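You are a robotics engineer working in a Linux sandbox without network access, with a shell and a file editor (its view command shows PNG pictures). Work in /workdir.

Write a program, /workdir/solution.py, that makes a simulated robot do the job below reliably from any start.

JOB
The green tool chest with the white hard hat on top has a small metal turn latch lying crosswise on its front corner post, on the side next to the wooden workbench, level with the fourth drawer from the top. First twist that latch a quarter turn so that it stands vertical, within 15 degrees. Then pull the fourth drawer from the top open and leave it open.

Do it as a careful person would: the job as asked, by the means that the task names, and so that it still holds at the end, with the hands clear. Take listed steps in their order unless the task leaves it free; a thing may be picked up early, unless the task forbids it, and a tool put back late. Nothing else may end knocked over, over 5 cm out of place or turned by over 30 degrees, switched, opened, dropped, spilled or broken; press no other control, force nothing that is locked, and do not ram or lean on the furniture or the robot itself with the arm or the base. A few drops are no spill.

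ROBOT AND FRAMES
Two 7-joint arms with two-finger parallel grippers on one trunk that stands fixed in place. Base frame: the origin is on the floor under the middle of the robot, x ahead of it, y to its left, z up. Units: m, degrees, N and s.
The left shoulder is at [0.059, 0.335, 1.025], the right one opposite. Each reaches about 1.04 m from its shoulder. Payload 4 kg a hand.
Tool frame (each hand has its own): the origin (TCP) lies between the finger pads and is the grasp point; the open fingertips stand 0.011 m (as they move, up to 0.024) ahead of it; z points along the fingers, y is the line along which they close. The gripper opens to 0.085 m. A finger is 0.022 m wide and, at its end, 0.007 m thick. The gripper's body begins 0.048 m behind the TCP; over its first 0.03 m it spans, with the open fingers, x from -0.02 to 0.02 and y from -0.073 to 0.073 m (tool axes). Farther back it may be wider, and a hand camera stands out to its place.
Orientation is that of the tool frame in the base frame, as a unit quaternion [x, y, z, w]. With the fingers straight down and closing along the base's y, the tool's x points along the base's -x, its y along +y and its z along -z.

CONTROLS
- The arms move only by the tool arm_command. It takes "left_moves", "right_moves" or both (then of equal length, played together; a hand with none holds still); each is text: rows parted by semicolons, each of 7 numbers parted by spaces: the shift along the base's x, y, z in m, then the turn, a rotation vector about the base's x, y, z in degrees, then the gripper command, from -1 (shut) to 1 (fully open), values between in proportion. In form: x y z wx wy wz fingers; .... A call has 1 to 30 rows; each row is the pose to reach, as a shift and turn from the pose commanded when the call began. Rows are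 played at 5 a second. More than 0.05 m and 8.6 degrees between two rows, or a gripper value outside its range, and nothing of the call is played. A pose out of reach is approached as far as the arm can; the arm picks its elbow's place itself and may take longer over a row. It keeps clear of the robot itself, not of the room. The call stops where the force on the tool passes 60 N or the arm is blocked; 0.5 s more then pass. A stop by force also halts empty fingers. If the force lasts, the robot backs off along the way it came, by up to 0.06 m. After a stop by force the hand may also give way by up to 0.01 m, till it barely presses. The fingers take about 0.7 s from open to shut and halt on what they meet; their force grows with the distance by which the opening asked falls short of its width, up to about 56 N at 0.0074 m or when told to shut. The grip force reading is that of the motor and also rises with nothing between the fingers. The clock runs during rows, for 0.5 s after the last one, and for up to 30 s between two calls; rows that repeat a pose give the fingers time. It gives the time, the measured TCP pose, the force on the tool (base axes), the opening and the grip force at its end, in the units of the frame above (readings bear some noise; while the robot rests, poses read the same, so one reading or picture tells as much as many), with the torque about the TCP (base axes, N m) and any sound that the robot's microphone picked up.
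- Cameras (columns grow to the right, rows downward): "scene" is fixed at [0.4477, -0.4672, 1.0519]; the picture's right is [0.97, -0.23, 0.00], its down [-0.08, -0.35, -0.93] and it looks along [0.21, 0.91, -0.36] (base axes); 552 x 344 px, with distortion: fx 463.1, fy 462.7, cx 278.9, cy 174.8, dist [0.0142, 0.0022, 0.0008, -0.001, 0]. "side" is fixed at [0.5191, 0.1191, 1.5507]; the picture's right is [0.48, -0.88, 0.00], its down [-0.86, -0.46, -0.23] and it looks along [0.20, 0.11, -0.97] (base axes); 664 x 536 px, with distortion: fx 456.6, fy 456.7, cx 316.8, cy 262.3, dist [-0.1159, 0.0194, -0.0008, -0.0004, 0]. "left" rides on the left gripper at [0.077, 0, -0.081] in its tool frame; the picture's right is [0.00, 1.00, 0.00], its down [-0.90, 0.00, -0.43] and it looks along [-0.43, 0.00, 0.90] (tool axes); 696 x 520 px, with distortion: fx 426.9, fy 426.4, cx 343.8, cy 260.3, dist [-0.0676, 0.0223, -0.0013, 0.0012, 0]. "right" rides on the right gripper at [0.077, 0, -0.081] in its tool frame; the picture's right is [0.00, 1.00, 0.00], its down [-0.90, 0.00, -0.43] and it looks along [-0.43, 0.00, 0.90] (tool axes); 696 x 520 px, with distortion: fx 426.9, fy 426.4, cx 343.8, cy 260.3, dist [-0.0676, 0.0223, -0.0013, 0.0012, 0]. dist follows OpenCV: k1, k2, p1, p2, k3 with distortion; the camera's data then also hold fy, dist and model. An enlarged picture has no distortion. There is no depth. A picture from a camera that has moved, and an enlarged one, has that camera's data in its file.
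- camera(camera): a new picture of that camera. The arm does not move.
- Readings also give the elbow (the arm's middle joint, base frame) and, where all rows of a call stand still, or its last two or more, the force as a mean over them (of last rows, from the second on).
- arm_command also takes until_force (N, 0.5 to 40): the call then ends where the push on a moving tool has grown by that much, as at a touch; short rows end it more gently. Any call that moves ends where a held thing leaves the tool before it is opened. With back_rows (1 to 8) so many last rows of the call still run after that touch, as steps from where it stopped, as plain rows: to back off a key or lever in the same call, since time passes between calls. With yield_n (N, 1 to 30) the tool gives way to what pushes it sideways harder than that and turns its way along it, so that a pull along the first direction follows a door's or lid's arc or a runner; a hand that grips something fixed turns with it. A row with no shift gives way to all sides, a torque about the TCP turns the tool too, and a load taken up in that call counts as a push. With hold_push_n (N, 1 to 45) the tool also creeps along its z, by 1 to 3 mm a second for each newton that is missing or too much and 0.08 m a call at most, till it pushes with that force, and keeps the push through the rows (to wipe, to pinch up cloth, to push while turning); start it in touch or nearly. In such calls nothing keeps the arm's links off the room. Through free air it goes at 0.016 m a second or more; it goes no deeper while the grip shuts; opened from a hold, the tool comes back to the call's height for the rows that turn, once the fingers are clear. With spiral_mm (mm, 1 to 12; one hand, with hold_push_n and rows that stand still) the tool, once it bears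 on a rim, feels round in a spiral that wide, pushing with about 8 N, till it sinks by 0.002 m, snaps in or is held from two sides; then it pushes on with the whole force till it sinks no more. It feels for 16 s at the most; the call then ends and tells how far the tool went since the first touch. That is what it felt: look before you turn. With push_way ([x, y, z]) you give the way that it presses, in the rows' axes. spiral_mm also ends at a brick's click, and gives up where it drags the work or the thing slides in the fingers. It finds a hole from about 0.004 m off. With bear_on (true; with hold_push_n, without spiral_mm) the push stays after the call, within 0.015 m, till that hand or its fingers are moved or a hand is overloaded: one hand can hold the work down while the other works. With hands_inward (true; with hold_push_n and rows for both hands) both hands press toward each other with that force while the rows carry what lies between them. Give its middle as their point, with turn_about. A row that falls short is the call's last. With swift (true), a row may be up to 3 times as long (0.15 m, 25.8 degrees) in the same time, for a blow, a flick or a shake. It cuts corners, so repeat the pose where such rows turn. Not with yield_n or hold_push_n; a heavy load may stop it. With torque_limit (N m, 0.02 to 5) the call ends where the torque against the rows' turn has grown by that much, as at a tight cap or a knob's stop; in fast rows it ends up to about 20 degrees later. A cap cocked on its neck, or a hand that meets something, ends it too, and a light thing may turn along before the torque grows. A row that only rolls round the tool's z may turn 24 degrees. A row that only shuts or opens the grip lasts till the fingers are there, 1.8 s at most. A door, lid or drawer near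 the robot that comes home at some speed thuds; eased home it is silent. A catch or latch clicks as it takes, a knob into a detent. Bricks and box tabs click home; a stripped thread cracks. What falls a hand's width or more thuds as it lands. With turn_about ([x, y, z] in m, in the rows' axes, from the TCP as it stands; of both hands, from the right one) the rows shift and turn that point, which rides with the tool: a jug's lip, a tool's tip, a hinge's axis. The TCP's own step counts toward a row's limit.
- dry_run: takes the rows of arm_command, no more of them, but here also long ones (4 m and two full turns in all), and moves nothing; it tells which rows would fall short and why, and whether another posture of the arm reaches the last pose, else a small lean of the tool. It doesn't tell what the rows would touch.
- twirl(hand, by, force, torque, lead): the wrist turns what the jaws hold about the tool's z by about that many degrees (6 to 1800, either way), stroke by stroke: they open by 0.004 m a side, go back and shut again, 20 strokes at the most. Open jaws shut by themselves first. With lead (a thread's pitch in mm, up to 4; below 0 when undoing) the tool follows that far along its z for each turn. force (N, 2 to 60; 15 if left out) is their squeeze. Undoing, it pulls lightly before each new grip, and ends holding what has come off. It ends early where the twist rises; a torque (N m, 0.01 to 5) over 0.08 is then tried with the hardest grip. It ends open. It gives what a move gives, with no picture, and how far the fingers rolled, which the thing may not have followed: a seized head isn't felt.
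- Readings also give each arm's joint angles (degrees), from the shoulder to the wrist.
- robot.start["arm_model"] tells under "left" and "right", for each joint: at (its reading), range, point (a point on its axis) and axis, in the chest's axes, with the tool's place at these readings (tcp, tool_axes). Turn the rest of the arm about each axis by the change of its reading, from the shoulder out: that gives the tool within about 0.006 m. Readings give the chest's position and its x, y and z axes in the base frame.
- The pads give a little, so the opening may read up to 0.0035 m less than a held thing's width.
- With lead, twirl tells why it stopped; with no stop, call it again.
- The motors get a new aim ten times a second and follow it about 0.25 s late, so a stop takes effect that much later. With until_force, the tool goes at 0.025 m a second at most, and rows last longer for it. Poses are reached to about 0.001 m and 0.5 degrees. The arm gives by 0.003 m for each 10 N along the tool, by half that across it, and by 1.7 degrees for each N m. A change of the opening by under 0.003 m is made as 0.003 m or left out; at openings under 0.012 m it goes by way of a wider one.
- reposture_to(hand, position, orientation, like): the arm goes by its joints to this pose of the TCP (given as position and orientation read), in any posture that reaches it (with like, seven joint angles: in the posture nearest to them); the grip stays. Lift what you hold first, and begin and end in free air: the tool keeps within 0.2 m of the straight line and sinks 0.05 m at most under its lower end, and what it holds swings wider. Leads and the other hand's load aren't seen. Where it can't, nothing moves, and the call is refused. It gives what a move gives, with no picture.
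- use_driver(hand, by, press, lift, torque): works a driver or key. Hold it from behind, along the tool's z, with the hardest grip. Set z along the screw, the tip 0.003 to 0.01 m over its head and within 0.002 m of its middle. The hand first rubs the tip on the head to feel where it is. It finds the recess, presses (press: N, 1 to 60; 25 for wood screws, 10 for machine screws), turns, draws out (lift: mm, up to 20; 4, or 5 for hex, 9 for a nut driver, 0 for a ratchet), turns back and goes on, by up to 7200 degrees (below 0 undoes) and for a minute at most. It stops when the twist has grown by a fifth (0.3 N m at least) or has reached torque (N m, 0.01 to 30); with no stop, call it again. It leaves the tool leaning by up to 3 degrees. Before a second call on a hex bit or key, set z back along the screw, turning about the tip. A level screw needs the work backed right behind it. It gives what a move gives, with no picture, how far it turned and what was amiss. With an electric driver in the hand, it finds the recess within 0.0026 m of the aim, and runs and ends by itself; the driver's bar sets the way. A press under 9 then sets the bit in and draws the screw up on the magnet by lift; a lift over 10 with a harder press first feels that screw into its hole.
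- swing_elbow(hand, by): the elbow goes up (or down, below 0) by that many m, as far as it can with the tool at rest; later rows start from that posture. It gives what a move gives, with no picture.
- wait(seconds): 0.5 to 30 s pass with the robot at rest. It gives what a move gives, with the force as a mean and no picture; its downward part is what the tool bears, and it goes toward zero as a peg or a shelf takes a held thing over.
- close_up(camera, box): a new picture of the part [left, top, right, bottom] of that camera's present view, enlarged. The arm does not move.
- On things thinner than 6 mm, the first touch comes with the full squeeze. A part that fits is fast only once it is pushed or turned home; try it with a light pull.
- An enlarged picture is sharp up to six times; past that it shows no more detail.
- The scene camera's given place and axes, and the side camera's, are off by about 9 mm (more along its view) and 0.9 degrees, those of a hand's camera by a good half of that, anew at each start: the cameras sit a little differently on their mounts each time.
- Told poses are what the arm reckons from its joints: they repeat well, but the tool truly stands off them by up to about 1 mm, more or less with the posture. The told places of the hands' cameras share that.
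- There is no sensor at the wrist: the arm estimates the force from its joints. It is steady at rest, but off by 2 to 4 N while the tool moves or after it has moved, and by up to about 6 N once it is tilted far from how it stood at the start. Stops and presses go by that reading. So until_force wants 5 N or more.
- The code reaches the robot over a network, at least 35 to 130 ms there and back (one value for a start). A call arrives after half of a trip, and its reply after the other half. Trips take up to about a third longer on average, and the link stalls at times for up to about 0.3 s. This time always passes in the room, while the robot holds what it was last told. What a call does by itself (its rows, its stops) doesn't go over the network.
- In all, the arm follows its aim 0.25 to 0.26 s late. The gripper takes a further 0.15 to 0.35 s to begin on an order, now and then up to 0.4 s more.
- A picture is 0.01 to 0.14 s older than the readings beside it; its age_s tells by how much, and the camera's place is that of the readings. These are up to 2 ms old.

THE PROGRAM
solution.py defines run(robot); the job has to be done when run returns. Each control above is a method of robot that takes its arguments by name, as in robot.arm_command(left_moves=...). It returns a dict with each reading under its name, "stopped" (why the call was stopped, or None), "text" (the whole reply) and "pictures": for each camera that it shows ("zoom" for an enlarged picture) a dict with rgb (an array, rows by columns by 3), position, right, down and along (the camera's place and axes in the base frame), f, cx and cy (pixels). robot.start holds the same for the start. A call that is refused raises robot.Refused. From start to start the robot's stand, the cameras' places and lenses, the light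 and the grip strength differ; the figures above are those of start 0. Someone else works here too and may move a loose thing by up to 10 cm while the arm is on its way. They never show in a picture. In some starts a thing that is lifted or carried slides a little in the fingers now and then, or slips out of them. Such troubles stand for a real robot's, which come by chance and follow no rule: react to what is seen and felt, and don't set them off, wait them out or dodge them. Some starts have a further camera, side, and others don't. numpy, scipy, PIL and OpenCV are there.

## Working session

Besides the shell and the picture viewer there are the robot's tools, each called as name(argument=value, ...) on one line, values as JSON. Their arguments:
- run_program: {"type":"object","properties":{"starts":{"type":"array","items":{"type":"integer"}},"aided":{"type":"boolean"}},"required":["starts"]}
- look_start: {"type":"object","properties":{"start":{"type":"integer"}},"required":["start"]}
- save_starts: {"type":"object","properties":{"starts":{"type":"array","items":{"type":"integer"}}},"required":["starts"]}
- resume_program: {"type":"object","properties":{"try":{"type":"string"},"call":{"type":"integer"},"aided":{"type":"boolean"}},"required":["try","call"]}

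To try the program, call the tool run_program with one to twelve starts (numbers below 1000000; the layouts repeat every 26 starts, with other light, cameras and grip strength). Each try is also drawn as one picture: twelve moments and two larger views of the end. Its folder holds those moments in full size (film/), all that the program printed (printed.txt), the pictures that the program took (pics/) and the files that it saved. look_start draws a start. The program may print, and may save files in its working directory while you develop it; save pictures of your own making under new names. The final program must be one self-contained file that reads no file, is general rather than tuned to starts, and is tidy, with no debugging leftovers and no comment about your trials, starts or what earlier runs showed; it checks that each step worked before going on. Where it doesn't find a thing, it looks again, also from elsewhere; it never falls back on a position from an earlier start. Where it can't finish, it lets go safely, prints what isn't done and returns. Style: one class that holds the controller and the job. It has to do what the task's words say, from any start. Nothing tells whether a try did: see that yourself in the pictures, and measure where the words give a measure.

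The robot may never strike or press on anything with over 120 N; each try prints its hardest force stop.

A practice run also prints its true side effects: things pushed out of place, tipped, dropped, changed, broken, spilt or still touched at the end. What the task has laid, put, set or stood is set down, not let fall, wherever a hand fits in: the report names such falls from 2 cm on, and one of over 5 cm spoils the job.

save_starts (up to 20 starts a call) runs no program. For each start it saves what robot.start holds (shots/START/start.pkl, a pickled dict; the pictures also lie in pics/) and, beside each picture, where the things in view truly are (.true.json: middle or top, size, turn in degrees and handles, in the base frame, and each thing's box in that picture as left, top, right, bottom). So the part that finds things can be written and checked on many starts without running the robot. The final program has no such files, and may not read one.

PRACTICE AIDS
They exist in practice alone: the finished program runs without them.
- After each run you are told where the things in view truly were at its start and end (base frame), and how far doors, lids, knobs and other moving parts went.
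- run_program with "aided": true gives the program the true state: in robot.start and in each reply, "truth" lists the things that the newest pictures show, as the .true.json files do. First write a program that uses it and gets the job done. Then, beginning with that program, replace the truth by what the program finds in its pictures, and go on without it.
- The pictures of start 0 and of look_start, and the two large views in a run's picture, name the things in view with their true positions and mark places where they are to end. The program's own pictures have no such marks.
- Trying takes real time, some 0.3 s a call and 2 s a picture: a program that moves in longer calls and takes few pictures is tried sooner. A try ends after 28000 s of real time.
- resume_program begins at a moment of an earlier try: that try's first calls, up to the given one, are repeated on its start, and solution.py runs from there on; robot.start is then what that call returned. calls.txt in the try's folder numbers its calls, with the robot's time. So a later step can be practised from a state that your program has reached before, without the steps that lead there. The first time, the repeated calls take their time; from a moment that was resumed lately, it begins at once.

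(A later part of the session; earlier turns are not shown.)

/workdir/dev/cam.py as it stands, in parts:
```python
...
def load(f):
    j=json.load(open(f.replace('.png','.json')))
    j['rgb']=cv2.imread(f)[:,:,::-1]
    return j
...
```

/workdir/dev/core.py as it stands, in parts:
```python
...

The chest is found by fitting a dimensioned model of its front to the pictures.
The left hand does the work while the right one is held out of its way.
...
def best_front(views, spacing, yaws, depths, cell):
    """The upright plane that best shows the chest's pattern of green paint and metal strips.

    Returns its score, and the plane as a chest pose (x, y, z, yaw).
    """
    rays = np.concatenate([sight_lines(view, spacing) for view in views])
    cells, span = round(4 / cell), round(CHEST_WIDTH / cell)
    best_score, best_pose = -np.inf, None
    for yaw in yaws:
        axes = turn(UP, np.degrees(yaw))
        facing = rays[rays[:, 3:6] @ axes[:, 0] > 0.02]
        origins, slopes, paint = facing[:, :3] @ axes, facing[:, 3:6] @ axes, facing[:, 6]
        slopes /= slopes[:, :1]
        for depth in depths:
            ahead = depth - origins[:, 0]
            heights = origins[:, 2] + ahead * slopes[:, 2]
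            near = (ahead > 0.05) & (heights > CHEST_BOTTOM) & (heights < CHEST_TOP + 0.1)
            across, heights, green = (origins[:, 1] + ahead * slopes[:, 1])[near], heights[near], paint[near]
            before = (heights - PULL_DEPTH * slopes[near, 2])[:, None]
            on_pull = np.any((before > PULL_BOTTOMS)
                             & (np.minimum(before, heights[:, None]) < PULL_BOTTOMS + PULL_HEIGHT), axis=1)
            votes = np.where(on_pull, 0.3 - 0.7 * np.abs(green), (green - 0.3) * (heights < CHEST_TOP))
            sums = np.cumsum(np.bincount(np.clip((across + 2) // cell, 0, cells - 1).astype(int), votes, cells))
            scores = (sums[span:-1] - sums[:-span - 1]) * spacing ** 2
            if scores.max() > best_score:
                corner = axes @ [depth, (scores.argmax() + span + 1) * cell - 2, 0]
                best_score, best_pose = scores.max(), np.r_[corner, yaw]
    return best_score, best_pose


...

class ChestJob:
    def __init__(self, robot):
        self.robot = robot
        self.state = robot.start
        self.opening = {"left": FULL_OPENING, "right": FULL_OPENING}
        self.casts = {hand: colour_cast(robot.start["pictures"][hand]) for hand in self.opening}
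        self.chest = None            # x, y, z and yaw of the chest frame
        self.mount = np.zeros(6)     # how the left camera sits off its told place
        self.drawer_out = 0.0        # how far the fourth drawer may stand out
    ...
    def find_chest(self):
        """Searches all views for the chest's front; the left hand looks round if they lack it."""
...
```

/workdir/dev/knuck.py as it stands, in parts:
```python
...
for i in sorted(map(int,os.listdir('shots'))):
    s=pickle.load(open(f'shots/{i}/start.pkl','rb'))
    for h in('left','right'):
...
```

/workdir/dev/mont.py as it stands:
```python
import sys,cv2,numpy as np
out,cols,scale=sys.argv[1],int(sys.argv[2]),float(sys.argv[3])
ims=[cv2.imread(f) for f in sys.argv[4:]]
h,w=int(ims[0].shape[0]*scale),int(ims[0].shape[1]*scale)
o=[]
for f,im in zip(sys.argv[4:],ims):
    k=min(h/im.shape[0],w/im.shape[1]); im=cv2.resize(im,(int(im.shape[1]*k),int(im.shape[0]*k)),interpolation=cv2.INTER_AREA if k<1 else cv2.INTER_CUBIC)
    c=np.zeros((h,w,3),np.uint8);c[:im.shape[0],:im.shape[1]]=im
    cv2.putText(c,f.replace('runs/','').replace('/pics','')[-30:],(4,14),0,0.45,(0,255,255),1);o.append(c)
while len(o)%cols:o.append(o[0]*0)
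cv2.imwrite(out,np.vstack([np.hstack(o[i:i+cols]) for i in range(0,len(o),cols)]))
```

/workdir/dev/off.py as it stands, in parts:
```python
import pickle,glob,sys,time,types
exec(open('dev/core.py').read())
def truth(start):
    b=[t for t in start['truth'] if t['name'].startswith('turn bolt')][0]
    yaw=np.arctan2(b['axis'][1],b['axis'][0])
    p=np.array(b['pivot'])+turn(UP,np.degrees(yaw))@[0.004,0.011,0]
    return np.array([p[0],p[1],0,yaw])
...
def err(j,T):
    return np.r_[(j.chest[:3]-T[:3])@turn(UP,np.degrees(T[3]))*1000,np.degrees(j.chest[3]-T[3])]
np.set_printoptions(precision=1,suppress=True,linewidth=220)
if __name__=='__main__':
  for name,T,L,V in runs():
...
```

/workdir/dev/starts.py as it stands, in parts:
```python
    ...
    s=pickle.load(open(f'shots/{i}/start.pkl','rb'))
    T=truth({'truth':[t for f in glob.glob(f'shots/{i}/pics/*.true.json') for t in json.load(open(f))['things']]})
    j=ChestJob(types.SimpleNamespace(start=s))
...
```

View /workdir/v2.png

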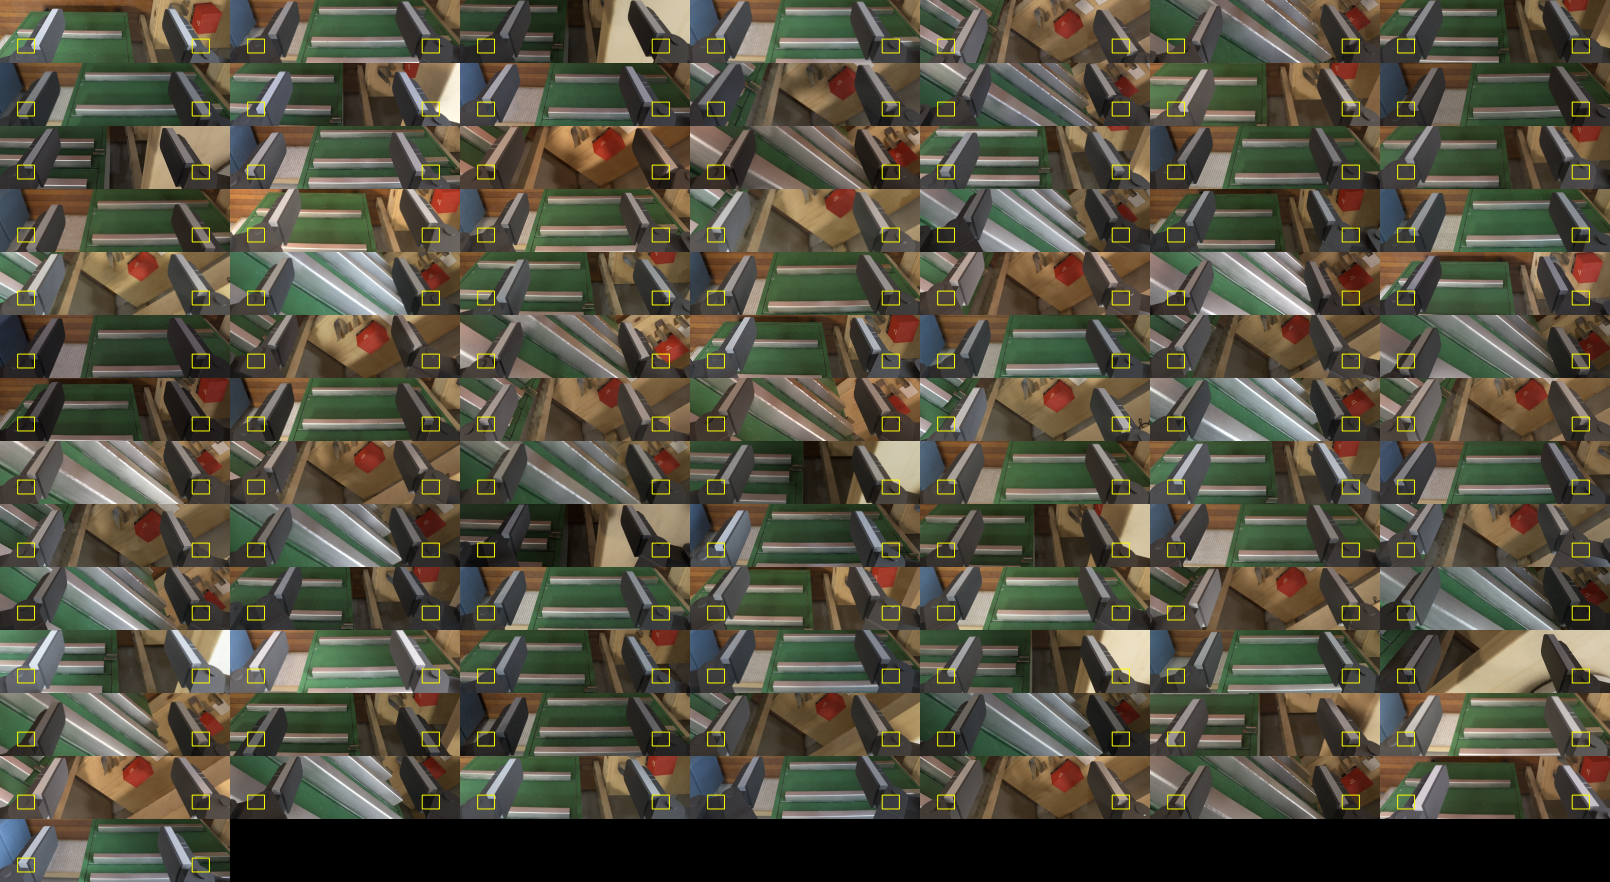

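```bash
cd /workdir && cat > dev/starts2.py <<'E'
import off
from off import *
import json,os
from multiprocessing import Pool
cv2.setNumThreads(1)
def one(a):
    i,th=a
    ns={};exec(open('dev/core.py').read().replace('(green - 0.3)','(green - %s)'%th),ns)
    s=pickle.load(open(f'shots/{i}/start.pkl','rb'))
    T=truth({'truth':[t for f in glob.glob(f'shots/{i}/pics/*.true.json') for t in json.load(open(f))['things']]})
    s['pictures'].pop('side',None)
    j=ns['ChestJob'](types.SimpleNamespace(start=s));j.find_chest()
    return err(j,T)
if __name__=='__main__':
  I=sorted(map(int,os.listdir('shots')))
  with Pool(2) as P:
    for th in (0.1,0.2,0.3):
        R=np.array(P.map(one,[(i,th) for i in I]));print(th,R.min(0),R.max(0),np.sort(R[:,1]).round(0)[[0,1,2,3,4,-3,-2,-1]],flush=True)
E
OMP_NUM_THREADS=1 OPENBLAS_NUM_THREADS=1 python dev/starts2.py
```

```text
0.1 [-18.6 -38.6   0.   -1. ] [ 3.3 27.1  0.   2. ] [-39. -24.  -9.  -9.  -7.  10.  12.  27.]
0.2 [-18.6 -46.9   0.   -1. ] [ 3.  27.1  0.   2. ] [-47. -40. -39. -19.  -9.   7.  10.  27.]
0.3 [-18.6 -51.5   0.   -1. ] [ 3.  27.1  0.   2. ] [-52. -47. -41. -21. -21.   6.  10.  27.]
```

```bash
cd /workdir && cp dev/core.py solution.py && python -c "import ast;ast.parse(open('solution.py').read())" && sed -n 1,215p solution.py
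```

```text
"""Twists the tool chest's latch upright, then pulls its fourth drawer open.

The chest is found by fitting a dimensioned model of its front to the pictures.
The left hand does the work while the right one is held out of its way.

Chest frame: the origin is on the floor under the chest's left front corner,
x points into the chest, y to its left (toward the workbench) and z up.
"""
from contextlib import suppress

import cv2
import numpy as np
from scipy.ndimage import gaussian_filter1d, map_coordinates
from scipy.optimize import least_squares
from scipy.spatial.transform import Rotation

# The chest and its drawers (m). Each drawer has a bent metal strip as its pull.
CHEST_WIDTH, CHEST_DEPTH = 0.68, 0.50
CHEST_BOTTOM, CHEST_TOP = 0.125, 0.96
PULL_BOTTOMS = np.array([0.9035, 0.810, 0.717, 0.6237, 0.530, 0.325])
PULL_HEIGHT, PULL_DEPTH, PULL_INSET = 0.0232, 0.0355, 0.049
PANEL_THICKNESS = 0.018
FOURTH_PULL_Z = PULL_BOTTOMS[3] + PULL_HEIGHT / 2
FOURTH_TOP = 0.650

# The latch: a flat plate that turns about a pivot and carries a rib to pinch.
PIVOT = np.array([-0.007, -0.011, 0.585])
PLATE_LENGTH, PLATE_HALF_WIDTH, RIB_THICKNESS = 0.040, 0.007, 0.006

# The robot.
FULL_OPENING = 0.085
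TIP_AHEAD = 0.024
TRUNK_ROOM = 0.16

# Seeing: how far a hand camera may sit off (m, rad), and how many pixels make a chest.
MOUNT_SPREAD = np.array([0.005, 0.005, 0.008, 0.01, 0.01, 0.01])
LEAST_PAINT = 12000

# The job.
CROSSWISE, UPRIGHT, LATCH_TOLERANCE = 0.0, 90.0, 7.0
GRIP_Y = -0.14
FIRST_PULL, ROOM_FROM_ABOVE, FULL_PULL = 0.14, 0.12, 0.36
ATTEMPTS = 3

AHEAD, LEFT, UP = np.eye(3)
RIGHT = -LEFT


def turn(axis, degrees):
    """Rotation matrix about a unit axis."""
    return cv2.Rodrigues(np.radians(degrees) * np.asarray(axis, float))[0]


def rotation_vector(matrix):
    return Rotation.from_matrix(matrix).as_rotvec()


def tool_axes(camera_side, pitch=0.0):
    """Tool axes in the chest frame: fingers toward the chest, then pitched down."""
    return turn(LEFT, pitch) @ np.c_[camera_side, np.cross(AHEAD, camera_side), AHEAD]


def latch_direction(angle):
    """The way that the latch points: 0 degrees is crosswise, 90 straight down."""
    return turn(AHEAD, angle) @ RIGHT


def box_distance(points, low, high):
    return np.linalg.norm(points - np.clip(points, low, high), axis=1)


def colour_cast(picture):
    """The light's tint in a hand camera's picture, read off the open gripper's grey knuckles."""
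    x, y = np.mgrid[0.56:0.68:20j, 0.44:0.54:20j].reshape(2, -1)
    pixels = np.c_[np.r_[-x, x], np.r_[y, y]] * picture["f"] + [picture["cx"], picture["cy"]]
    rgb = cv2.GaussianBlur(picture["rgb"].astype(np.float32), (0, 0), 2.0)
    grey = np.array([sample(rgb[..., channel], pixels) for channel in range(3)]) + 1
    return np.clip(np.median(grey / grey[1], axis=1), 0.7, 1.4)


def make_view(picture, cast):
    """A picture's camera data, with maps of how green and how bright it is."""
    rgb = cv2.GaussianBlur(picture["rgb"].astype(np.float32), (0, 0), 1.0) / cast
    red, green, blue = np.moveaxis(np.log(rgb + 8), 2, 0)
    return {
        "paint": np.clip(np.minimum(green - red, 2 * (green - blue)) / 0.3, -1, 1),
        "green": rgb[..., 1] - rgb[..., 0],
        "bright": red,
        "lens": np.array([[picture["f"], 0, picture["cx"]],
                          [0, picture.get("fy", picture["f"]), picture["cy"]], [0, 0, 1]]),
        "dist": np.array(picture.get("dist", np.zeros(5)), float),
        "position": np.array(picture["position"]),
        "axes": np.transpose([picture["right"], picture["down"], picture["along"]]),
    }


def sample(image, pixels):
    return map_coordinates(image, [pixels[..., 1], pixels[..., 0]], order=1, mode="nearest")


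def project(view, points, chest, mount):
    """Pixels of chest points in a hand camera's view, and which of them lie above the fingers."""
    base = points @ turn(UP, np.degrees(chest[3])).T + chest[:3]
    local = ((base - view["position"]) @ view["axes"] - mount[:3]) @ cv2.Rodrigues(mount[3:])[0]
    x, y = (local[:, :2] / np.maximum(local[:, 2:], 0.01)).T
    square = x * x + y * y
    k1, k2, p1, p2, k3 = view["dist"]
    scale = 1 + square * (k1 + square * (k2 + square * k3))
    bent = np.c_[x * scale + 2 * p1 * x * y + p2 * (square + 2 * x * x),
                 y * scale + 2 * p2 * x * y + p1 * (square + 2 * y * y)]
    pixels = bent * view["lens"].diagonal()[:2] + view["lens"][:2, 2]
    inside = np.all((pixels > 4) & (pixels < np.array(view["paint"].shape[::-1]) - 5), axis=1)
    return pixels, inside & (local[:, 2] > 0.03) & (square < 1.5) & (y < 0.08)


def sight_lines(view, spacing):
    """A spread of a view's rays, as rows of origin, direction and greenness."""
    height, width = view["paint"].shape
    count = height * width // spacing ** 2
    pixels = np.random.default_rng(0).integers(0, [width, height], (count, 2))
    flat = cv2.undistortPoints(pixels.astype(float)[:, None], view["lens"], view["dist"])[:, 0]
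    return np.c_[np.tile(view["position"], (count, 1)), np.c_[flat, np.ones(count)] @ view["axes"].T,
                 view["paint"][pixels[:, 1], pixels[:, 0]]]


def best_front(views, spacing, yaws, depths, cell):
    """The upright plane that best shows the chest's pattern of green paint and metal strips.

    Returns its score, and the plane as a chest pose (x, y, z, yaw).
    """
    rays = np.concatenate([sight_lines(view, spacing) for view in views])
    cells, span = round(4 / cell), round(CHEST_WIDTH / cell)
    best_score, best_pose = -np.inf, None
    for yaw in yaws:
        axes = turn(UP, np.degrees(yaw))
        facing = rays[rays[:, 3:6] @ axes[:, 0] > 0.02]
        origins, slopes, paint = facing[:, :3] @ axes, facing[:, 3:6] @ axes, facing[:, 6]
        slopes /= slopes[:, :1]
        for depth in depths:
            ahead = depth - origins[:, 0]
            heights = origins[:, 2] + ahead * slopes[:, 2]
            near = (ahead > 0.05) & (heights > CHEST_BOTTOM) & (heights < CHEST_TOP + 0.1)
            across, heights, green = (origins[:, 1] + ahead * slopes[:, 1])[near], heights[near], paint[near]
            before = (heights - PULL_DEPTH * slopes[near, 2])[:, None]
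            on_pull = np.any((before > PULL_BOTTOMS)
                             & (np.minimum(before, heights[:, None]) < PULL_BOTTOMS + PULL_HEIGHT), axis=1)
            votes = np.where(on_pull, 0.3 - 0.7 * np.abs(green), (green - 0.3) * (heights < CHEST_TOP))
            sums = np.cumsum(np.bincount(np.clip((across + 2) // cell, 0, cells - 1).astype(int), votes, cells))
            scores = (sums[span:-1] - sums[:-span - 1]) * spacing ** 2
            if scores.max() > best_score:
                corner = axes @ [depth, (scores.argmax() + span + 1) * cell - 2, 0]
                best_score, best_pose = scores.max(), np.r_[corner, yaw]
    return best_score, best_pose


def model_edges(eye):
    """The rims of the green paint that show from a place: start, end, way to the paint, samples."""
    front, end = -PULL_DEPTH, -PULL_INSET
    for bottom in PULL_BOTTOMS:
        top = bottom + PULL_HEIGHT
        yield [front, end, bottom + 0.004], [front, end, top - 0.004], LEFT, 8
        yield [front, end - 0.005, bottom], [front, -CHEST_WIDTH / 2, bottom], -UP, 30
        if eye[2] < top:
            yield [front, end - 0.005, top], [front, -CHEST_WIDTH / 2, top], UP, 30
    if eye[1] < 0:
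        yield [0, 0, PIVOT[2] - 0.3], [0, 0, PIVOT[2] + 0.3], RIGHT, 40


class ChestJob:
    def __init__(self, robot):
        self.robot = robot
        self.state = robot.start
        self.opening = {"left": FULL_OPENING, "right": FULL_OPENING}
        self.casts = {hand: colour_cast(robot.start["pictures"][hand]) for hand in self.opening}
        self.chest = None            # x, y, z and yaw of the chest frame
        self.mount = np.zeros(6)     # how the left camera sits off its told place
        self.drawer_out = 0.0        # how far the fourth drawer may stand out
        self.way_out = None          # opening and distance that free the fingers from a part
        self.todo = ["twist the latch upright", "pull the fourth drawer open"]

    # ---------------------------------------------------------------- frames

    def chest_axes(self):
        return turn(UP, np.degrees(self.chest[3]))

    def to_base(self, points):
        return np.asarray(points) @ self.chest_axes().T + self.chest[:3]

    def to_chest(self, points):
        return (np.asarray(points) - self.chest[:3]) @ self.chest_axes()

    def pose(self, hand="left"):
        return (np.array(self.state[hand + "_position"]),
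                Rotation.from_quat(self.state[hand + "_orientation"]).as_matrix())

    def joints(self, hand="left"):
        return np.array(self.state[hand + "_joint angles"], float)

    def place(self):
        """The left TCP in the chest frame."""
        return self.to_chest(self.pose()[0])

    # ------------------------------------------------------------ kinematics

    def forward(self, joints, hand="left"):
        """TCP, tool axes, and each joint's point and axis, in the base frame."""
        start = self.robot.start
        model = start["arm_model"][hand]
        rotation, shift = np.array(start["chest axes"]).T, np.array(start["chest position"])
        points, axes = [], []
        for point, axis, change in zip(np.array(model["point"]), model["axis"], joints - model["at"]):
            points.append(rotation @ point + shift)
            axes.append(rotation @ axis)
            rotation = rotation @ turn(axis, change)
            shift = points[-1] - rotation @ point
```

run_program(starts=[104,106,109,131,138,152])

```text
start 104: the program ran to its end; ended at 79 s after 32 calls; force stops 0; side effects: none; picture: runs/010_start104/film.png
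truly, at the start (base frame, m): turn bolt of the tool chest middle [0.884, 0.495, 0.585], turned to 0.0 degrees (shut 0.0, open 90.0); fourth tool chest drawer middle [1.026, 0.18, 0.592], slid to 0.0 (shut 0.0, open 0.375); new nine-volt battery middle [0.52, 0.72, 0.888], turned 180.0 degrees; smoke alarm test button middle [0.622, 0.74, 0.92], slid to -0.0 (shut 0.0, open 0.003); smoke alarm middle [0.65, 0.74, 0.898], turned 0.0 degrees; old nine-volt battery middle [0.678, 0.74, 0.91], turned 0.0 degrees; laser measure middle [0.32, 0.76, 0.894], turned -90.0 degrees; battery pack b middle [0.5, 0.92, 0.906], turned 180.0 degrees
truly, at the end (base frame, m): turn bolt of the tool chest middle [0.884, 0.509, 0.571], turned to 90.0 degrees (shut 0.0, open 90.0); fourth tool chest drawer middle [0.668, 0.18, 0.592], slid to 0.3581 (shut 0.0, open 0.375); smoke alarm middle [0.65, 0.74, 0.898], turned 0.0 degrees; smoke alarm test button middle [0.622, 0.74, 0.92], slid to -0.0 (shut 0.0, open 0.003); old nine-volt battery middle [0.678, 0.74, 0.91], turned 0.0 degrees
truly, parts that move: turn bolt of the tool chest turns from 0 (shut) to 90 (open) degrees: 0 at the start, 0 to 90 on the way, 90 at the end; fourth tool chest drawer slides from 0 (shut) to 375 (open) mm: 0 at the start, 0 to 358.1 on the way, 358.1 at the end; smoke alarm test button slides from 0 (shut) to 3 (open) mm: -0 at the start, -0 to -0 on the way, -0 at the end; top tool chest drawer slides from 0 (shut) to 375 (open) mm: 0 at the start, 0 to 0 on the way, 0 at the end; second tool chest drawer slides from 0 (shut) to 375 (open) mm: 0 at the start, 0 to 0 on the way, 0 at the end; third tool chest drawer slides from 0 (shut) to 375 (open) mm: 0 at the start, 0 to 0 on the way, 0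 at the end; fifth tool chest drawer slides from 0 (shut) to 375 (open) mm: 0 at the start, 0 to 0 on the way, 0 at the end; moisture meter button slides from 0 (shut) to 3 (open) mm: -0 at the start, -0 to -0 on the way, -0 at the end
Done: the latch is turned by 90 degrees and the drawer stands 0.36 m out.

start 106: the program ran to its end; ended at 74 s after 32 calls; force stops 0; side effects: none; picture: runs/010_start106/film.png
truly, at the start (base frame, m): turn bolt of the tool chest middle [0.693, -0.204, 0.585], turned to 0.0 degrees (shut 0.0, open 90.0); fourth tool chest drawer middle [0.57, -0.528, 0.592], slid to 0.0 (shut 0.0, open 0.375); top tool chest drawer middle [0.57, -0.528, 0.872], slid to 0.0 (shut 0.0, open 0.375); new nine-volt battery middle [0.594, 0.212, 0.888], turned 135.0 degrees; second tool chest drawer middle [0.57, -0.528, 0.779], slid to 0.0 (shut 0.0, open 0.375); smoke alarm middle [0.7, 0.134, 0.898], turned -45.0 degrees; third tool chest drawer middle [0.57, -0.528, 0.685], slid to 0.0 (shut 0.0, open 0.375); laser measure middle [0.481, 0.382, 0.894], turned -135.0 degrees; hard hat middle [0.735, -0.495, 1.03], turned -155.0 degrees; caulking gun middle [0.518, -0.698, 0.983], turned 143.0 degrees; moisture meter middle [0.858, 0.009, 0.893], turned -133.0 degrees; battery pack b middle [0.721, 0.368, 0.906], turned 135.0 degrees
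truly, at the end (base frame, m): turn bolt of the tool chest middle [0.702, -0.195, 0.571], turned to 90.0 degrees (shut 0.0, open 90.0); fourth tool chest drawer middle [0.316, -0.273, 0.592], slid to 0.3597 (shut 0.0, open 0.375); new nine-volt battery middle [0.594, 0.212, 0.888], turned 135.0 degrees; top tool chest drawer middle [0.57, -0.528, 0.872], slid to 0.0 (shut 0.0, open 0.375); smoke alarm middle [0.7, 0.134, 0.898], turned -45.0 degrees; second tool chest drawer middle [0.57, -0.528, 0.779], slid to 0.0 (shut 0.0, open 0.375); caulking gun middle [0.518, -0.698, 0.983], turned 143.0 degrees
truly, parts that move: turn bolt of the tool chest turns from 0 (shut) to 90 (open) degrees: 0 at the start, 0 to 90 on the way, 90 at the end; fourth tool chest drawer slides from 0 (shut) to 375 (open) mm: 0 at the start, 0 to 359.7 on the way, 359.7 at the end; top tool chest drawer slides from 0 (shut) to 375 (open) mm: 0 at the start, 0 to 0 on the way, 0 at the end; second tool chest drawer slides from 0 (shut) to 375 (open) mm: 0 at the start, 0 to 0 on the way, 0 at the end; third tool chest drawer slides from 0 (shut) to 375 (open) mm: 0 at the start, 0 to 0 on the way, 0 at the end; fifth tool chest drawer slides from 0 (shut) to 375 (open) mm: 0 at the start, 0 to 0 on the way, 0 at the end
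Done: the latch is turned by 90 degrees and the drawer stands 0.36 m out.

start 109: the program ran to its end; ended at 73 s after 32 calls; force stops 0; side effects: none; picture: runs/010_start109/film.png
truly, at the start (base frame, m): turn bolt of the tool chest middle [0.693, -0.134, 0.585], turned to 0.0 degrees (shut 0.0, open 90.0); fourth tool chest drawer middle [0.57, -0.457, 0.592], slid to 0.0 (shut 0.0, open 0.375); second tool chest drawer middle [0.57, -0.457, 0.779], slid to 0.0 (shut 0.0, open 0.375); top tool chest drawer middle [0.57, -0.457, 0.872], slid to 0.0 (shut 0.0, open 0.375); smoke alarm middle [0.7, 0.205, 0.898], turned -45.0 degrees; old nine-volt battery middle [0.72, 0.185, 0.91], turned -45.0 degrees; third tool chest drawer middle [0.57, -0.457, 0.685], slid to 0.0 (shut 0.0, open 0.375); laser measure middle [0.481, 0.453, 0.894], turned -135.0 degrees; laser measure button middle [0.496, 0.468, 0.912], slid to -0.0 (shut 0.0, open 0.003); caulking gun middle [0.518, -0.628, 0.983], turned 143.0 degrees; moisture meter middle [0.858, 0.08, 0.893], turned -133.0 degrees; caulking gun trigger middle [0.582, -0.648, 0.981], turned to -0.0 degrees (shut 0.0, open 22.0)
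truly, at the end (base frame, m): turn bolt of the tool chest middle [0.702, -0.124, 0.571], turned to 90.0 degrees (shut 0.0, open 90.0); fourth tool chest drawer middle [0.316, -0.203, 0.592], slid to 0.3588 (shut 0.0, open 0.375); top tool chest drawer middle [0.57, -0.457, 0.872], slid to 0.0 (shut 0.0, open 0.375); smoke alarm middle [0.7, 0.205, 0.898], turned -45.0 degrees; caulking gun middle [0.518, -0.628, 0.983], turned 143.0 degrees; second tool chest drawer middle [0.57, -0.457, 0.779], slid to 0.0 (shut 0.0, open 0.375)
truly, parts that move: turn bolt of the tool chest turns from 0 (shut) to 90 (open) degrees: 0 at the start, 0 to 90 on the way, 90 at the end; fourth tool chest drawer slides from 0 (shut) to 375 (open) mm: 0 at the start, 0 to 358.8 on the way, 358.8 at the end; second tool chest drawer slides from 0 (shut) to 375 (open) mm: 0 at the start, 0 to 0 on the way, 0 at the end; top tool chest drawer slides from 0 (shut) to 375 (open) mm: 0 at the start, 0 to 0 on the way, 0 at the end; third tool chest drawer slides from 0 (shut) to 375 (open) mm: 0 at the start, 0 to 0 on the way, 0 at the end; laser measure button slides from 0 (shut) to 3 (open) mm: -0 at the start, -0 to -0 on the way, -0 at the end; caulking gun trigger turns from 0 (shut) to 22 (open) degrees: -0 at the start, -0 to -0 on the way, -0 at the end; fifth tool chest drawer slides from 0 (shut) to 375 (open) mm: 0 at the start, 0 to 0 on the way, 0 at the end
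Done: the latch is turned by 90 degrees and the drawer stands 0.36 m out.

start 131: the program ran to its end; ended at 81 s after 32 calls; force stops 0; side effects: none; picture: runs/010_start131/film.png
truly, at the start (base frame, m): turn bolt of the tool chest middle [0.884, 0.495, 0.585], turned to 0.0 degrees (shut 0.0, open 90.0); fourth tool chest drawer middle [1.026, 0.18, 0.592], slid to 0.0 (shut 0.0, open 0.375); new nine-volt battery middle [0.52, 0.72, 0.888], turned 180.0 degrees; smoke alarm middle [0.65, 0.74, 0.898], turned 0.0 degrees; laser measure middle [0.32, 0.76, 0.894], turned -90.0 degrees
truly, at the end (base frame, m): turn bolt of the tool chest middle [0.884, 0.509, 0.571], turned to 90.0 degrees (shut 0.0, open 90.0); fourth tool chest drawer middle [0.668, 0.18, 0.592], slid to 0.3581 (shut 0.0, open 0.375); new nine-volt battery middle [0.52, 0.72, 0.888], turned 180.0 degrees; smoke alarm middle [0.65, 0.74, 0.898], turned 0.0 degrees
truly, parts that move: turn bolt of the tool chest turns from 0 (shut) to 90 (open) degrees: 0 at the start, 0 to 90 on the way, 90 at the end; fourth tool chest drawer slides from 0 (shut) to 375 (open) mm: 0 at the start, 0 to 358.1 on the way, 358.1 at the end; top tool chest drawer slides from 0 (shut) to 375 (open) mm: 0 at the start, 0 to 0 on the way, 0 at the end; second tool chest drawer slides from 0 (shut) to 375 (open) mm: 0 at the start, 0 to 0 on the way, 0 at the end; third tool chest drawer slides from 0 (shut) to 375 (open) mm: 0 at the start, 0 to 0 on the way, 0 at the end; fifth tool chest drawer slides from 0 (shut) to 375 (open) mm: 0 at the start, 0 to 0 on the way, 0 at the end
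Done: the latch is turned by 90 degrees and the drawer stands 0.36 m out.

start 138: the program ran to its end; ended at 75 s after 32 calls; force stops 0; side effects: none; picture: runs/010_start138/film.png
truly, at the start (base frame, m): turn bolt of the tool chest middle [0.693, -0.204, 0.585], turned to 0.0 degrees (shut 0.0, open 90.0); fourth tool chest drawer middle [0.57, -0.528, 0.592], slid to 0.0 (shut 0.0, open 0.375); second tool chest drawer middle [0.57, -0.528, 0.779], slid to 0.0 (shut 0.0, open 0.375); top tool chest drawer middle [0.57, -0.528, 0.872], slid to 0.0 (shut 0.0, open 0.375); third tool chest drawer middle [0.57, -0.528, 0.685], slid to 0.0 (shut 0.0, open 0.375); smoke alarm middle [0.7, 0.134, 0.898], turned -45.0 degrees; smoke alarm test button middle [0.68, 0.154, 0.92], slid to -0.0 (shut 0.0, open 0.003); old nine-volt battery middle [0.72, 0.115, 0.91], turned -45.0 degrees; caulking gun middle [0.518, -0.698, 0.983], turned 143.0 degrees; moisture meter middle [0.858, 0.009, 0.893], turned -133.0 degrees; hard hat middle [0.735, -0.495, 1.03], turned -155.0 degrees; fifth tool chest drawer middle [0.566, -0.523, 0.433], slid to 0.0 (shut 0.0, open 0.375)
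truly, at the end (base frame, m): turn bolt of the tool chest middle [0.702, -0.195, 0.571], turned to 90.0 degrees (shut 0.0, open 90.0); fourth tool chest drawer middle [0.317, -0.274, 0.592], slid to 0.3584 (shut 0.0, open 0.375); top tool chest drawer middle [0.57, -0.528, 0.872], slid to 0.0 (shut 0.0, open 0.375); smoke alarm middle [0.7, 0.134, 0.898], turned -45.0 degrees; smoke alarm test button middle [0.68, 0.154, 0.92], slid to -0.0 (shut 0.0, open 0.003); old nine-volt battery middle [0.72, 0.115, 0.91], turned -45.0 degrees; second tool chest drawer middle [0.57, -0.528, 0.779], slid to 0.0 (shut 0.0, open 0.375); caulking gun middle [0.518, -0.698, 0.983], turned 143.0 degrees
truly, parts that move: turn bolt of the tool chest turns from 0 (shut) to 90 (open) degrees: 0 at the start, 0 to 90 on the way, 90 at the end; fourth tool chest drawer slides from 0 (shut) to 375 (open) mm: 0 at the start, 0 to 358.4 on the way, 358.4 at the end; second tool chest drawer slides from 0 (shut) to 375 (open) mm: 0 at the start, 0 to 0 on the way, 0 at the end; top tool chest drawer slides from 0 (shut) to 375 (open) mm: 0 at the start, 0 to 0 on the way, 0 at the end; third tool chest drawer slides from 0 (shut) to 375 (open) mm: 0 at the start, 0 to 0 on the way, 0 at the end; smoke alarm test button slides from 0 (shut) to 3 (open) mm: -0 at the start, -0 to -0 on the way, -0 at the end; fifth tool chest drawer slides from 0 (shut) to 375 (open) mm: 0 at the start, 0 to 0 on the way, 0 at the end
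Done: the latch is turned by 92 degrees and the drawer stands 0.36 m out.

start 152: the program ran to its end; ended at 8 s after 2 calls; force stops 0; side effects: tool chest drawer6 is still touched; picture: runs/010_start152/film.png
truly, at the start (base frame, m): turn bolt of the tool chest middle [0.693, -0.134, 0.585], turned to 0.0 degrees (shut 0.0, open 90.0); fourth tool chest drawer middle [0.57, -0.457, 0.592], slid to 0.0 (shut 0.0, open 0.375); caulking gun middle [0.518, -0.628, 0.983], turned 143.0 degrees; new nine-volt battery middle [0.594, 0.283, 0.888], turned 135.0 degrees; smoke alarm middle [0.7, 0.205, 0.898], turned -45.0 degrees; caulking gun trigger middle [0.582, -0.648, 0.981], turned to -0.0 degrees (shut 0.0, open 22.0); laser measure middle [0.481, 0.453, 0.894], turned -135.0 degrees; top tool chest drawer middle [0.57, -0.457, 0.872], slid to 0.0 (shut 0.0, open 0.375); moisture meter middle [0.858, 0.08, 0.893], turned -133.0 degrees
truly, at the end (base frame, m): turn bolt of the tool chest middle [0.693, -0.134, 0.585], turned to 0.0 degrees (shut 0.0, open 90.0); fourth tool chest drawer middle [0.57, -0.457, 0.592], slid to 0.0 (shut 0.0, open 0.375); top tool chest drawer middle [0.57, -0.457, 0.872], slid to -0.0 (shut 0.0, open 0.375); second tool chest drawer middle [0.57, -0.457, 0.779], slid to 0.0 (shut 0.0, open 0.375); third tool chest drawer middle [0.57, -0.457, 0.685], slid to 0.0 (shut 0.0, open 0.375); caulking gun middle [0.518, -0.628, 0.983], turned 143.0 degrees; hard hat middle [0.735, -0.424, 1.03], turned -155.0 degrees; caulking gun trigger middle [0.582, -0.648, 0.981], turned to -0.0 degrees (shut 0.0, open 22.0)
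truly, parts that move: turn bolt of the tool chest turns from 0 (shut) to 90 (open) degrees: 0 at the start, 0 to 0 on the way, 0 at the end; fourth tool chest drawer slides from 0 (shut) to 375 (open) mm: 0 at the start, 0 to 0 on the way, 0 at the end; caulking gun trigger turns from 0 (shut) to 22 (open) degrees: -0 at the start, -0 to -0 on the way, -0 at the end; top tool chest drawer slides from 0 (shut) to 375 (open) mm: 0 at the start, 0 to 0 on the way, -0 at the end; second tool chest drawer slides from 0 (shut) to 375 (open) mm: 0 at the start, 0 to 0 on the way, 0 at the end; third tool chest drawer slides from 0 (shut) to 375 (open) mm: 0 at the start, 0 to 0 on the way, 0 at the end
Not done: twist the latch upright, pull the fourth drawer open (the left arm has no clear way to its next pose).
```

```bash
cd /workdir && cat runs/010_start152/calls.txt | cut -c1-400; ls runs/010_start152 runs/010_start152/pics runs/010_start152/film; python dev/mont.py v1.png 2 1.2 runs/010_start152/pics/000_{left,right,scene,side}.png
```

```text
1 4.0 s arm_command
2 7.5 s arm_command
runs/010_start152:
calls.txt
film
film.png
pics
printed.txt
solution.py

runs/010_start152/film:
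00_0s.png
01_0s.png
02_0s.png
03_8s.png
04_8s.png
05_8s.png
06_8s.png
07_8s.png
08_8s.png
09_8s.png
10_8s.png
11_8s.png

runs/010_start152/pics:
000_left.json
000_left.png
000_right.json
000_right.png
000_scene.json
000_scene.png
000_side.json
000_side.png
```

View /workdir/runs/010_start152/film.png

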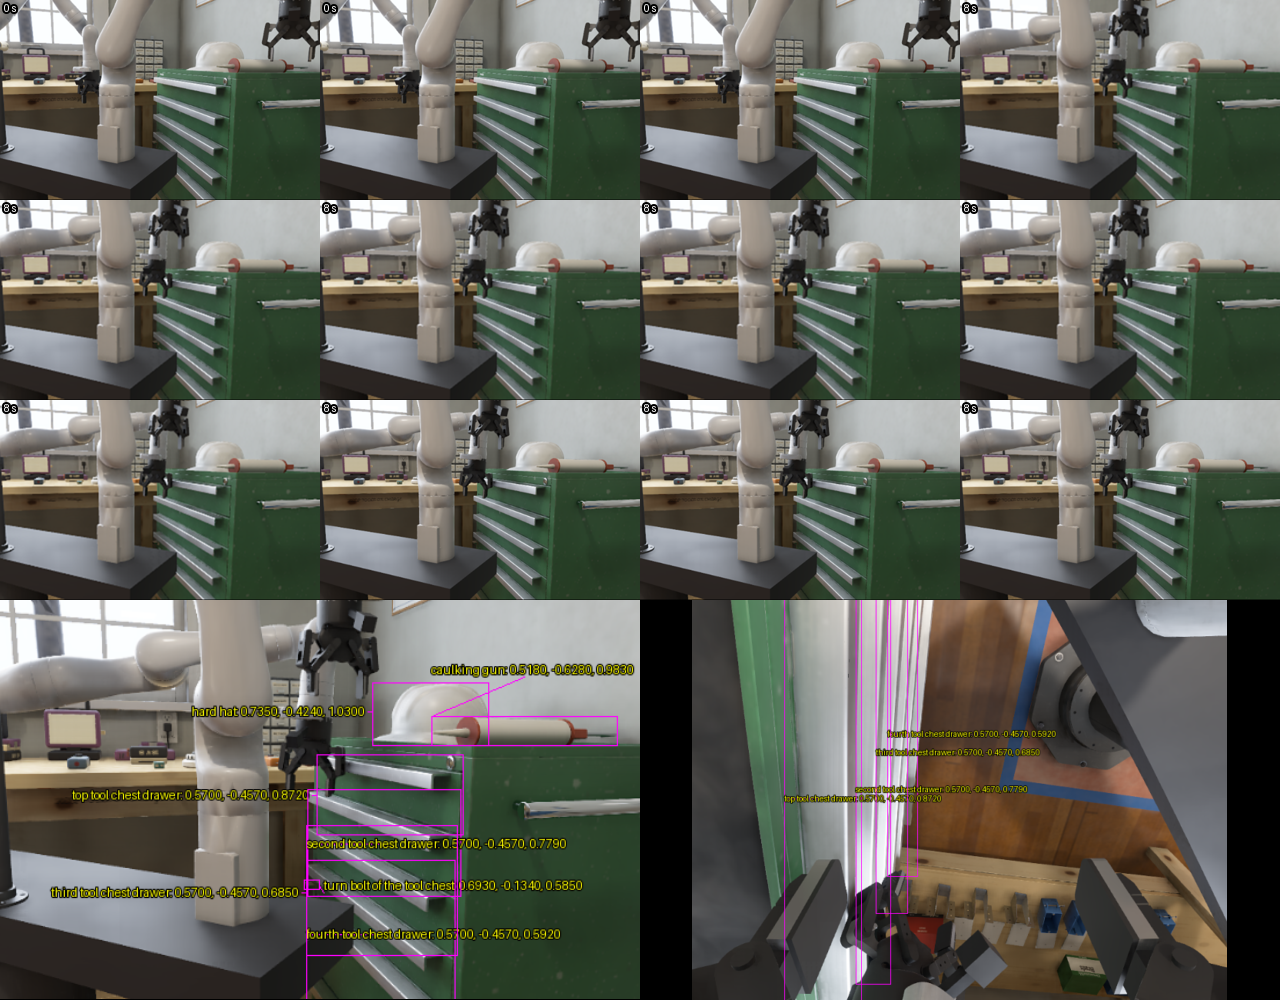

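View /workdir/v1.png

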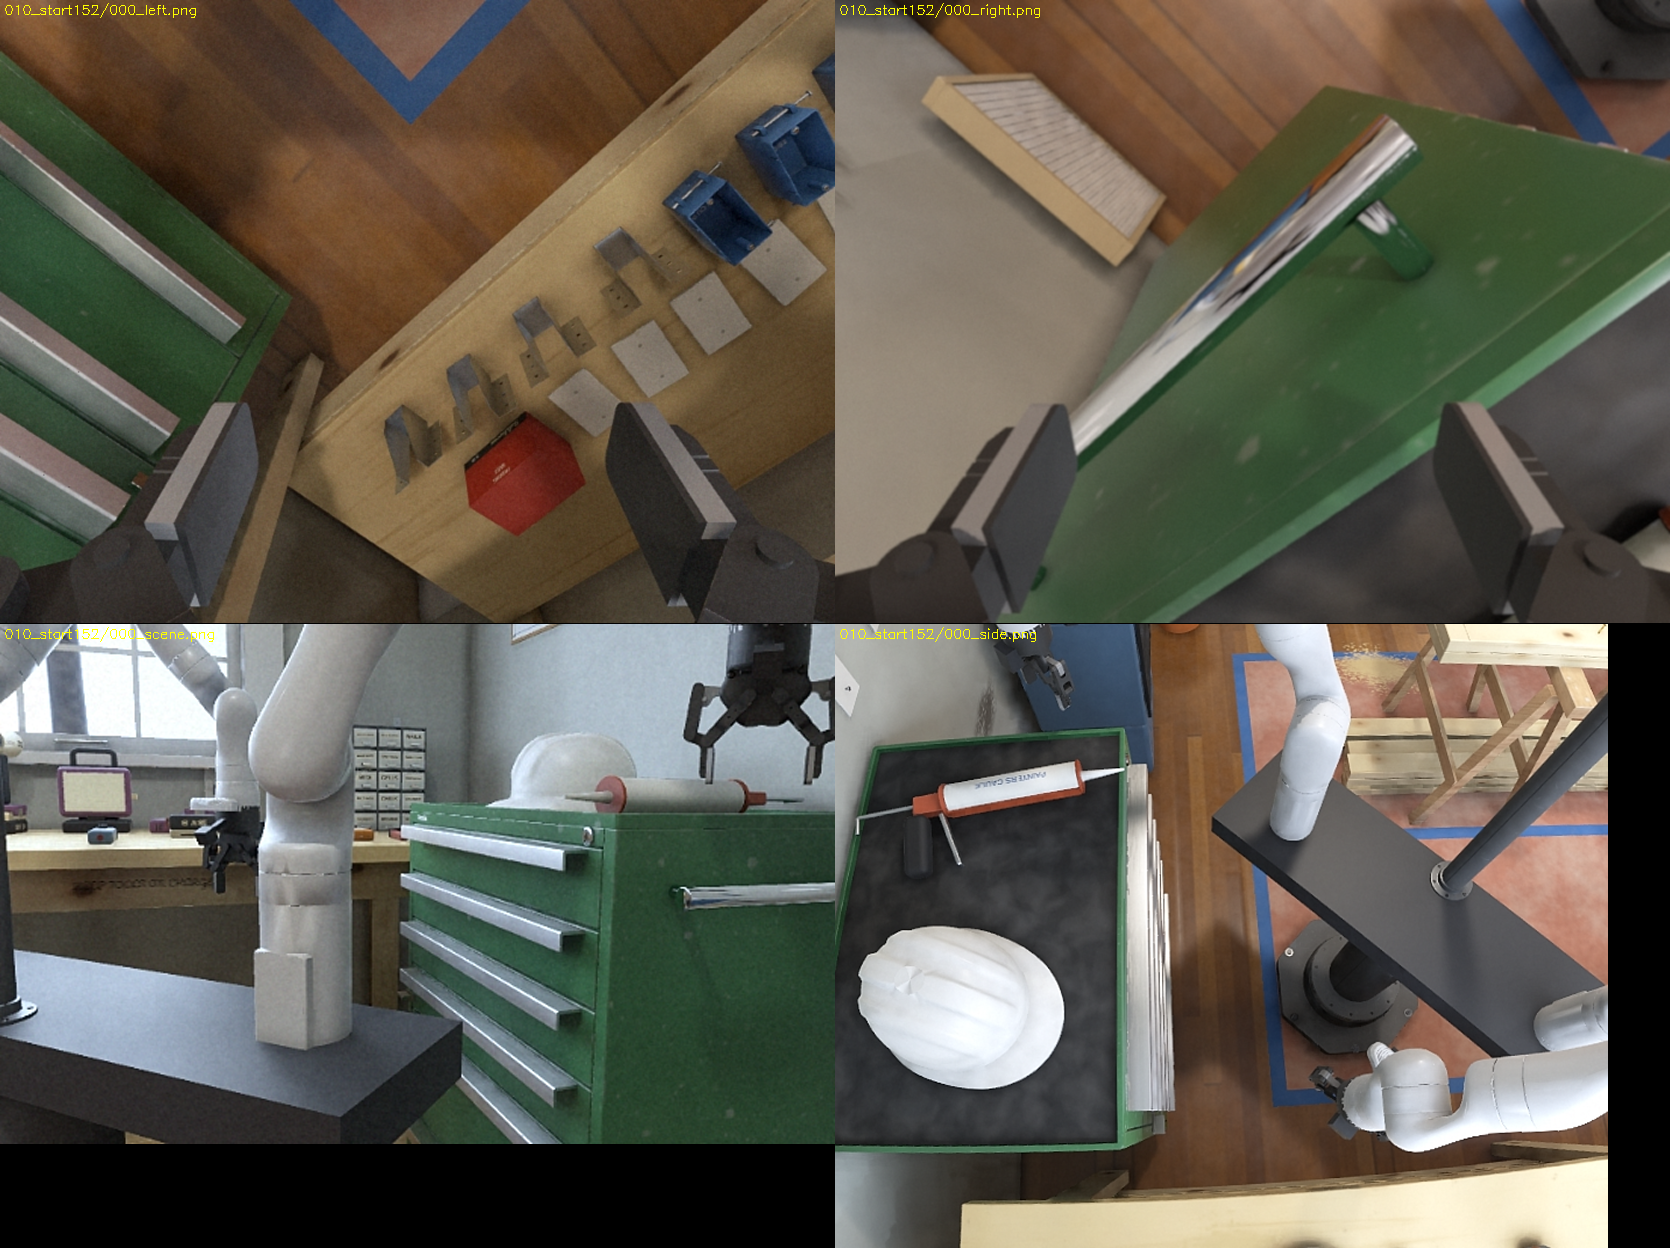

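save_starts(starts=[152,57,64,74,83,90,54,60,66,68,70,72,75,76,77,80,86,92,94,96])

```text
shots/152: start.pkl, pics/000_scene.true.json, pics/000_right.true.json, pics/000_left.true.json, pics/000_side.true.json
shots/57: start.pkl, pics/000_scene.true.json, pics/000_right.true.json, pics/000_left.true.json, pics/000_side.true.json
shots/64: start.pkl, pics/000_scene.true.json, pics/000_right.true.json, pics/000_left.true.json, pics/000_side.true.json
shots/74: start.pkl, pics/000_scene.true.json, pics/000_right.true.json, pics/000_left.true.json, pics/000_side.true.json
shots/83: start.pkl, pics/000_scene.true.json, pics/000_right.true.json, pics/000_left.true.json, pics/000_side.true.json
shots/90: start.pkl, pics/000_scene.true.json, pics/000_right.true.json, pics/000_left.true.json, pics/000_side.true.json
shots/54: start.pkl, pics/000_scene.true.json, pics/000_right.true.json, pics/000_left.true.json, pics/000_side.true.json
shots/60: start.pkl, pics/000_scene.true.json, pics/000_right.true.json, pics/000_left.true.json, pics/000_side.true.json
shots/66: start.pkl, pics/000_scene.true.json, pics/000_right.true.json, pics/000_left.true.json, pics/000_side.true.json
shots/68: start.pkl, pics/000_scene.true.json, pics/000_right.true.json, pics/000_left.true.json, pics/000_side.true.json
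shots/70: start.pkl, pics/000_scene.true.json, pics/000_right.true.json, pics/000_left.true.json, pics/000_side.true.json
shots/72: start.pkl, pics/000_scene.true.json, pics/000_right.true.json, pics/000_left.true.json, pics/000_side.true.json
shots/75: start.pkl, pics/000_scene.true.json, pics/000_right.true.json, pics/000_left.true.json, pics/000_side.true.json
shots/76: start.pkl, pics/000_scene.true.json, pics/000_right.true.json, pics/000_left.true.json, pics/000_side.true.json
shots/77: start.pkl, pics/000_scene.true.json, pics/000_right.true.json, pics/000_left.true.json, pics/000_side.true.json
shots/80: start.pkl, pics/000_scene.true.json, pics/000_right.true.json, pics/000_left.true.json, pics/000_side.true.json
shots/86: start.pkl, pics/000_scene.true.json, pics/000_right.true.json, pics/000_left.true.json, pics/000_side.true.json
shots/92: start.pkl, pics/000_scene.true.json, pics/000_right.true.json, pics/000_left.true.json, pics/000_side.true.json
shots/94: start.pkl, pics/000_scene.true.json, pics/000_right.true.json, pics/000_left.true.json, pics/000_side.true.json
shots/96: start.pkl, pics/000_scene.true.json, pics/000_right.true.json, pics/000_left.true.json, pics/000_side.true.json
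```

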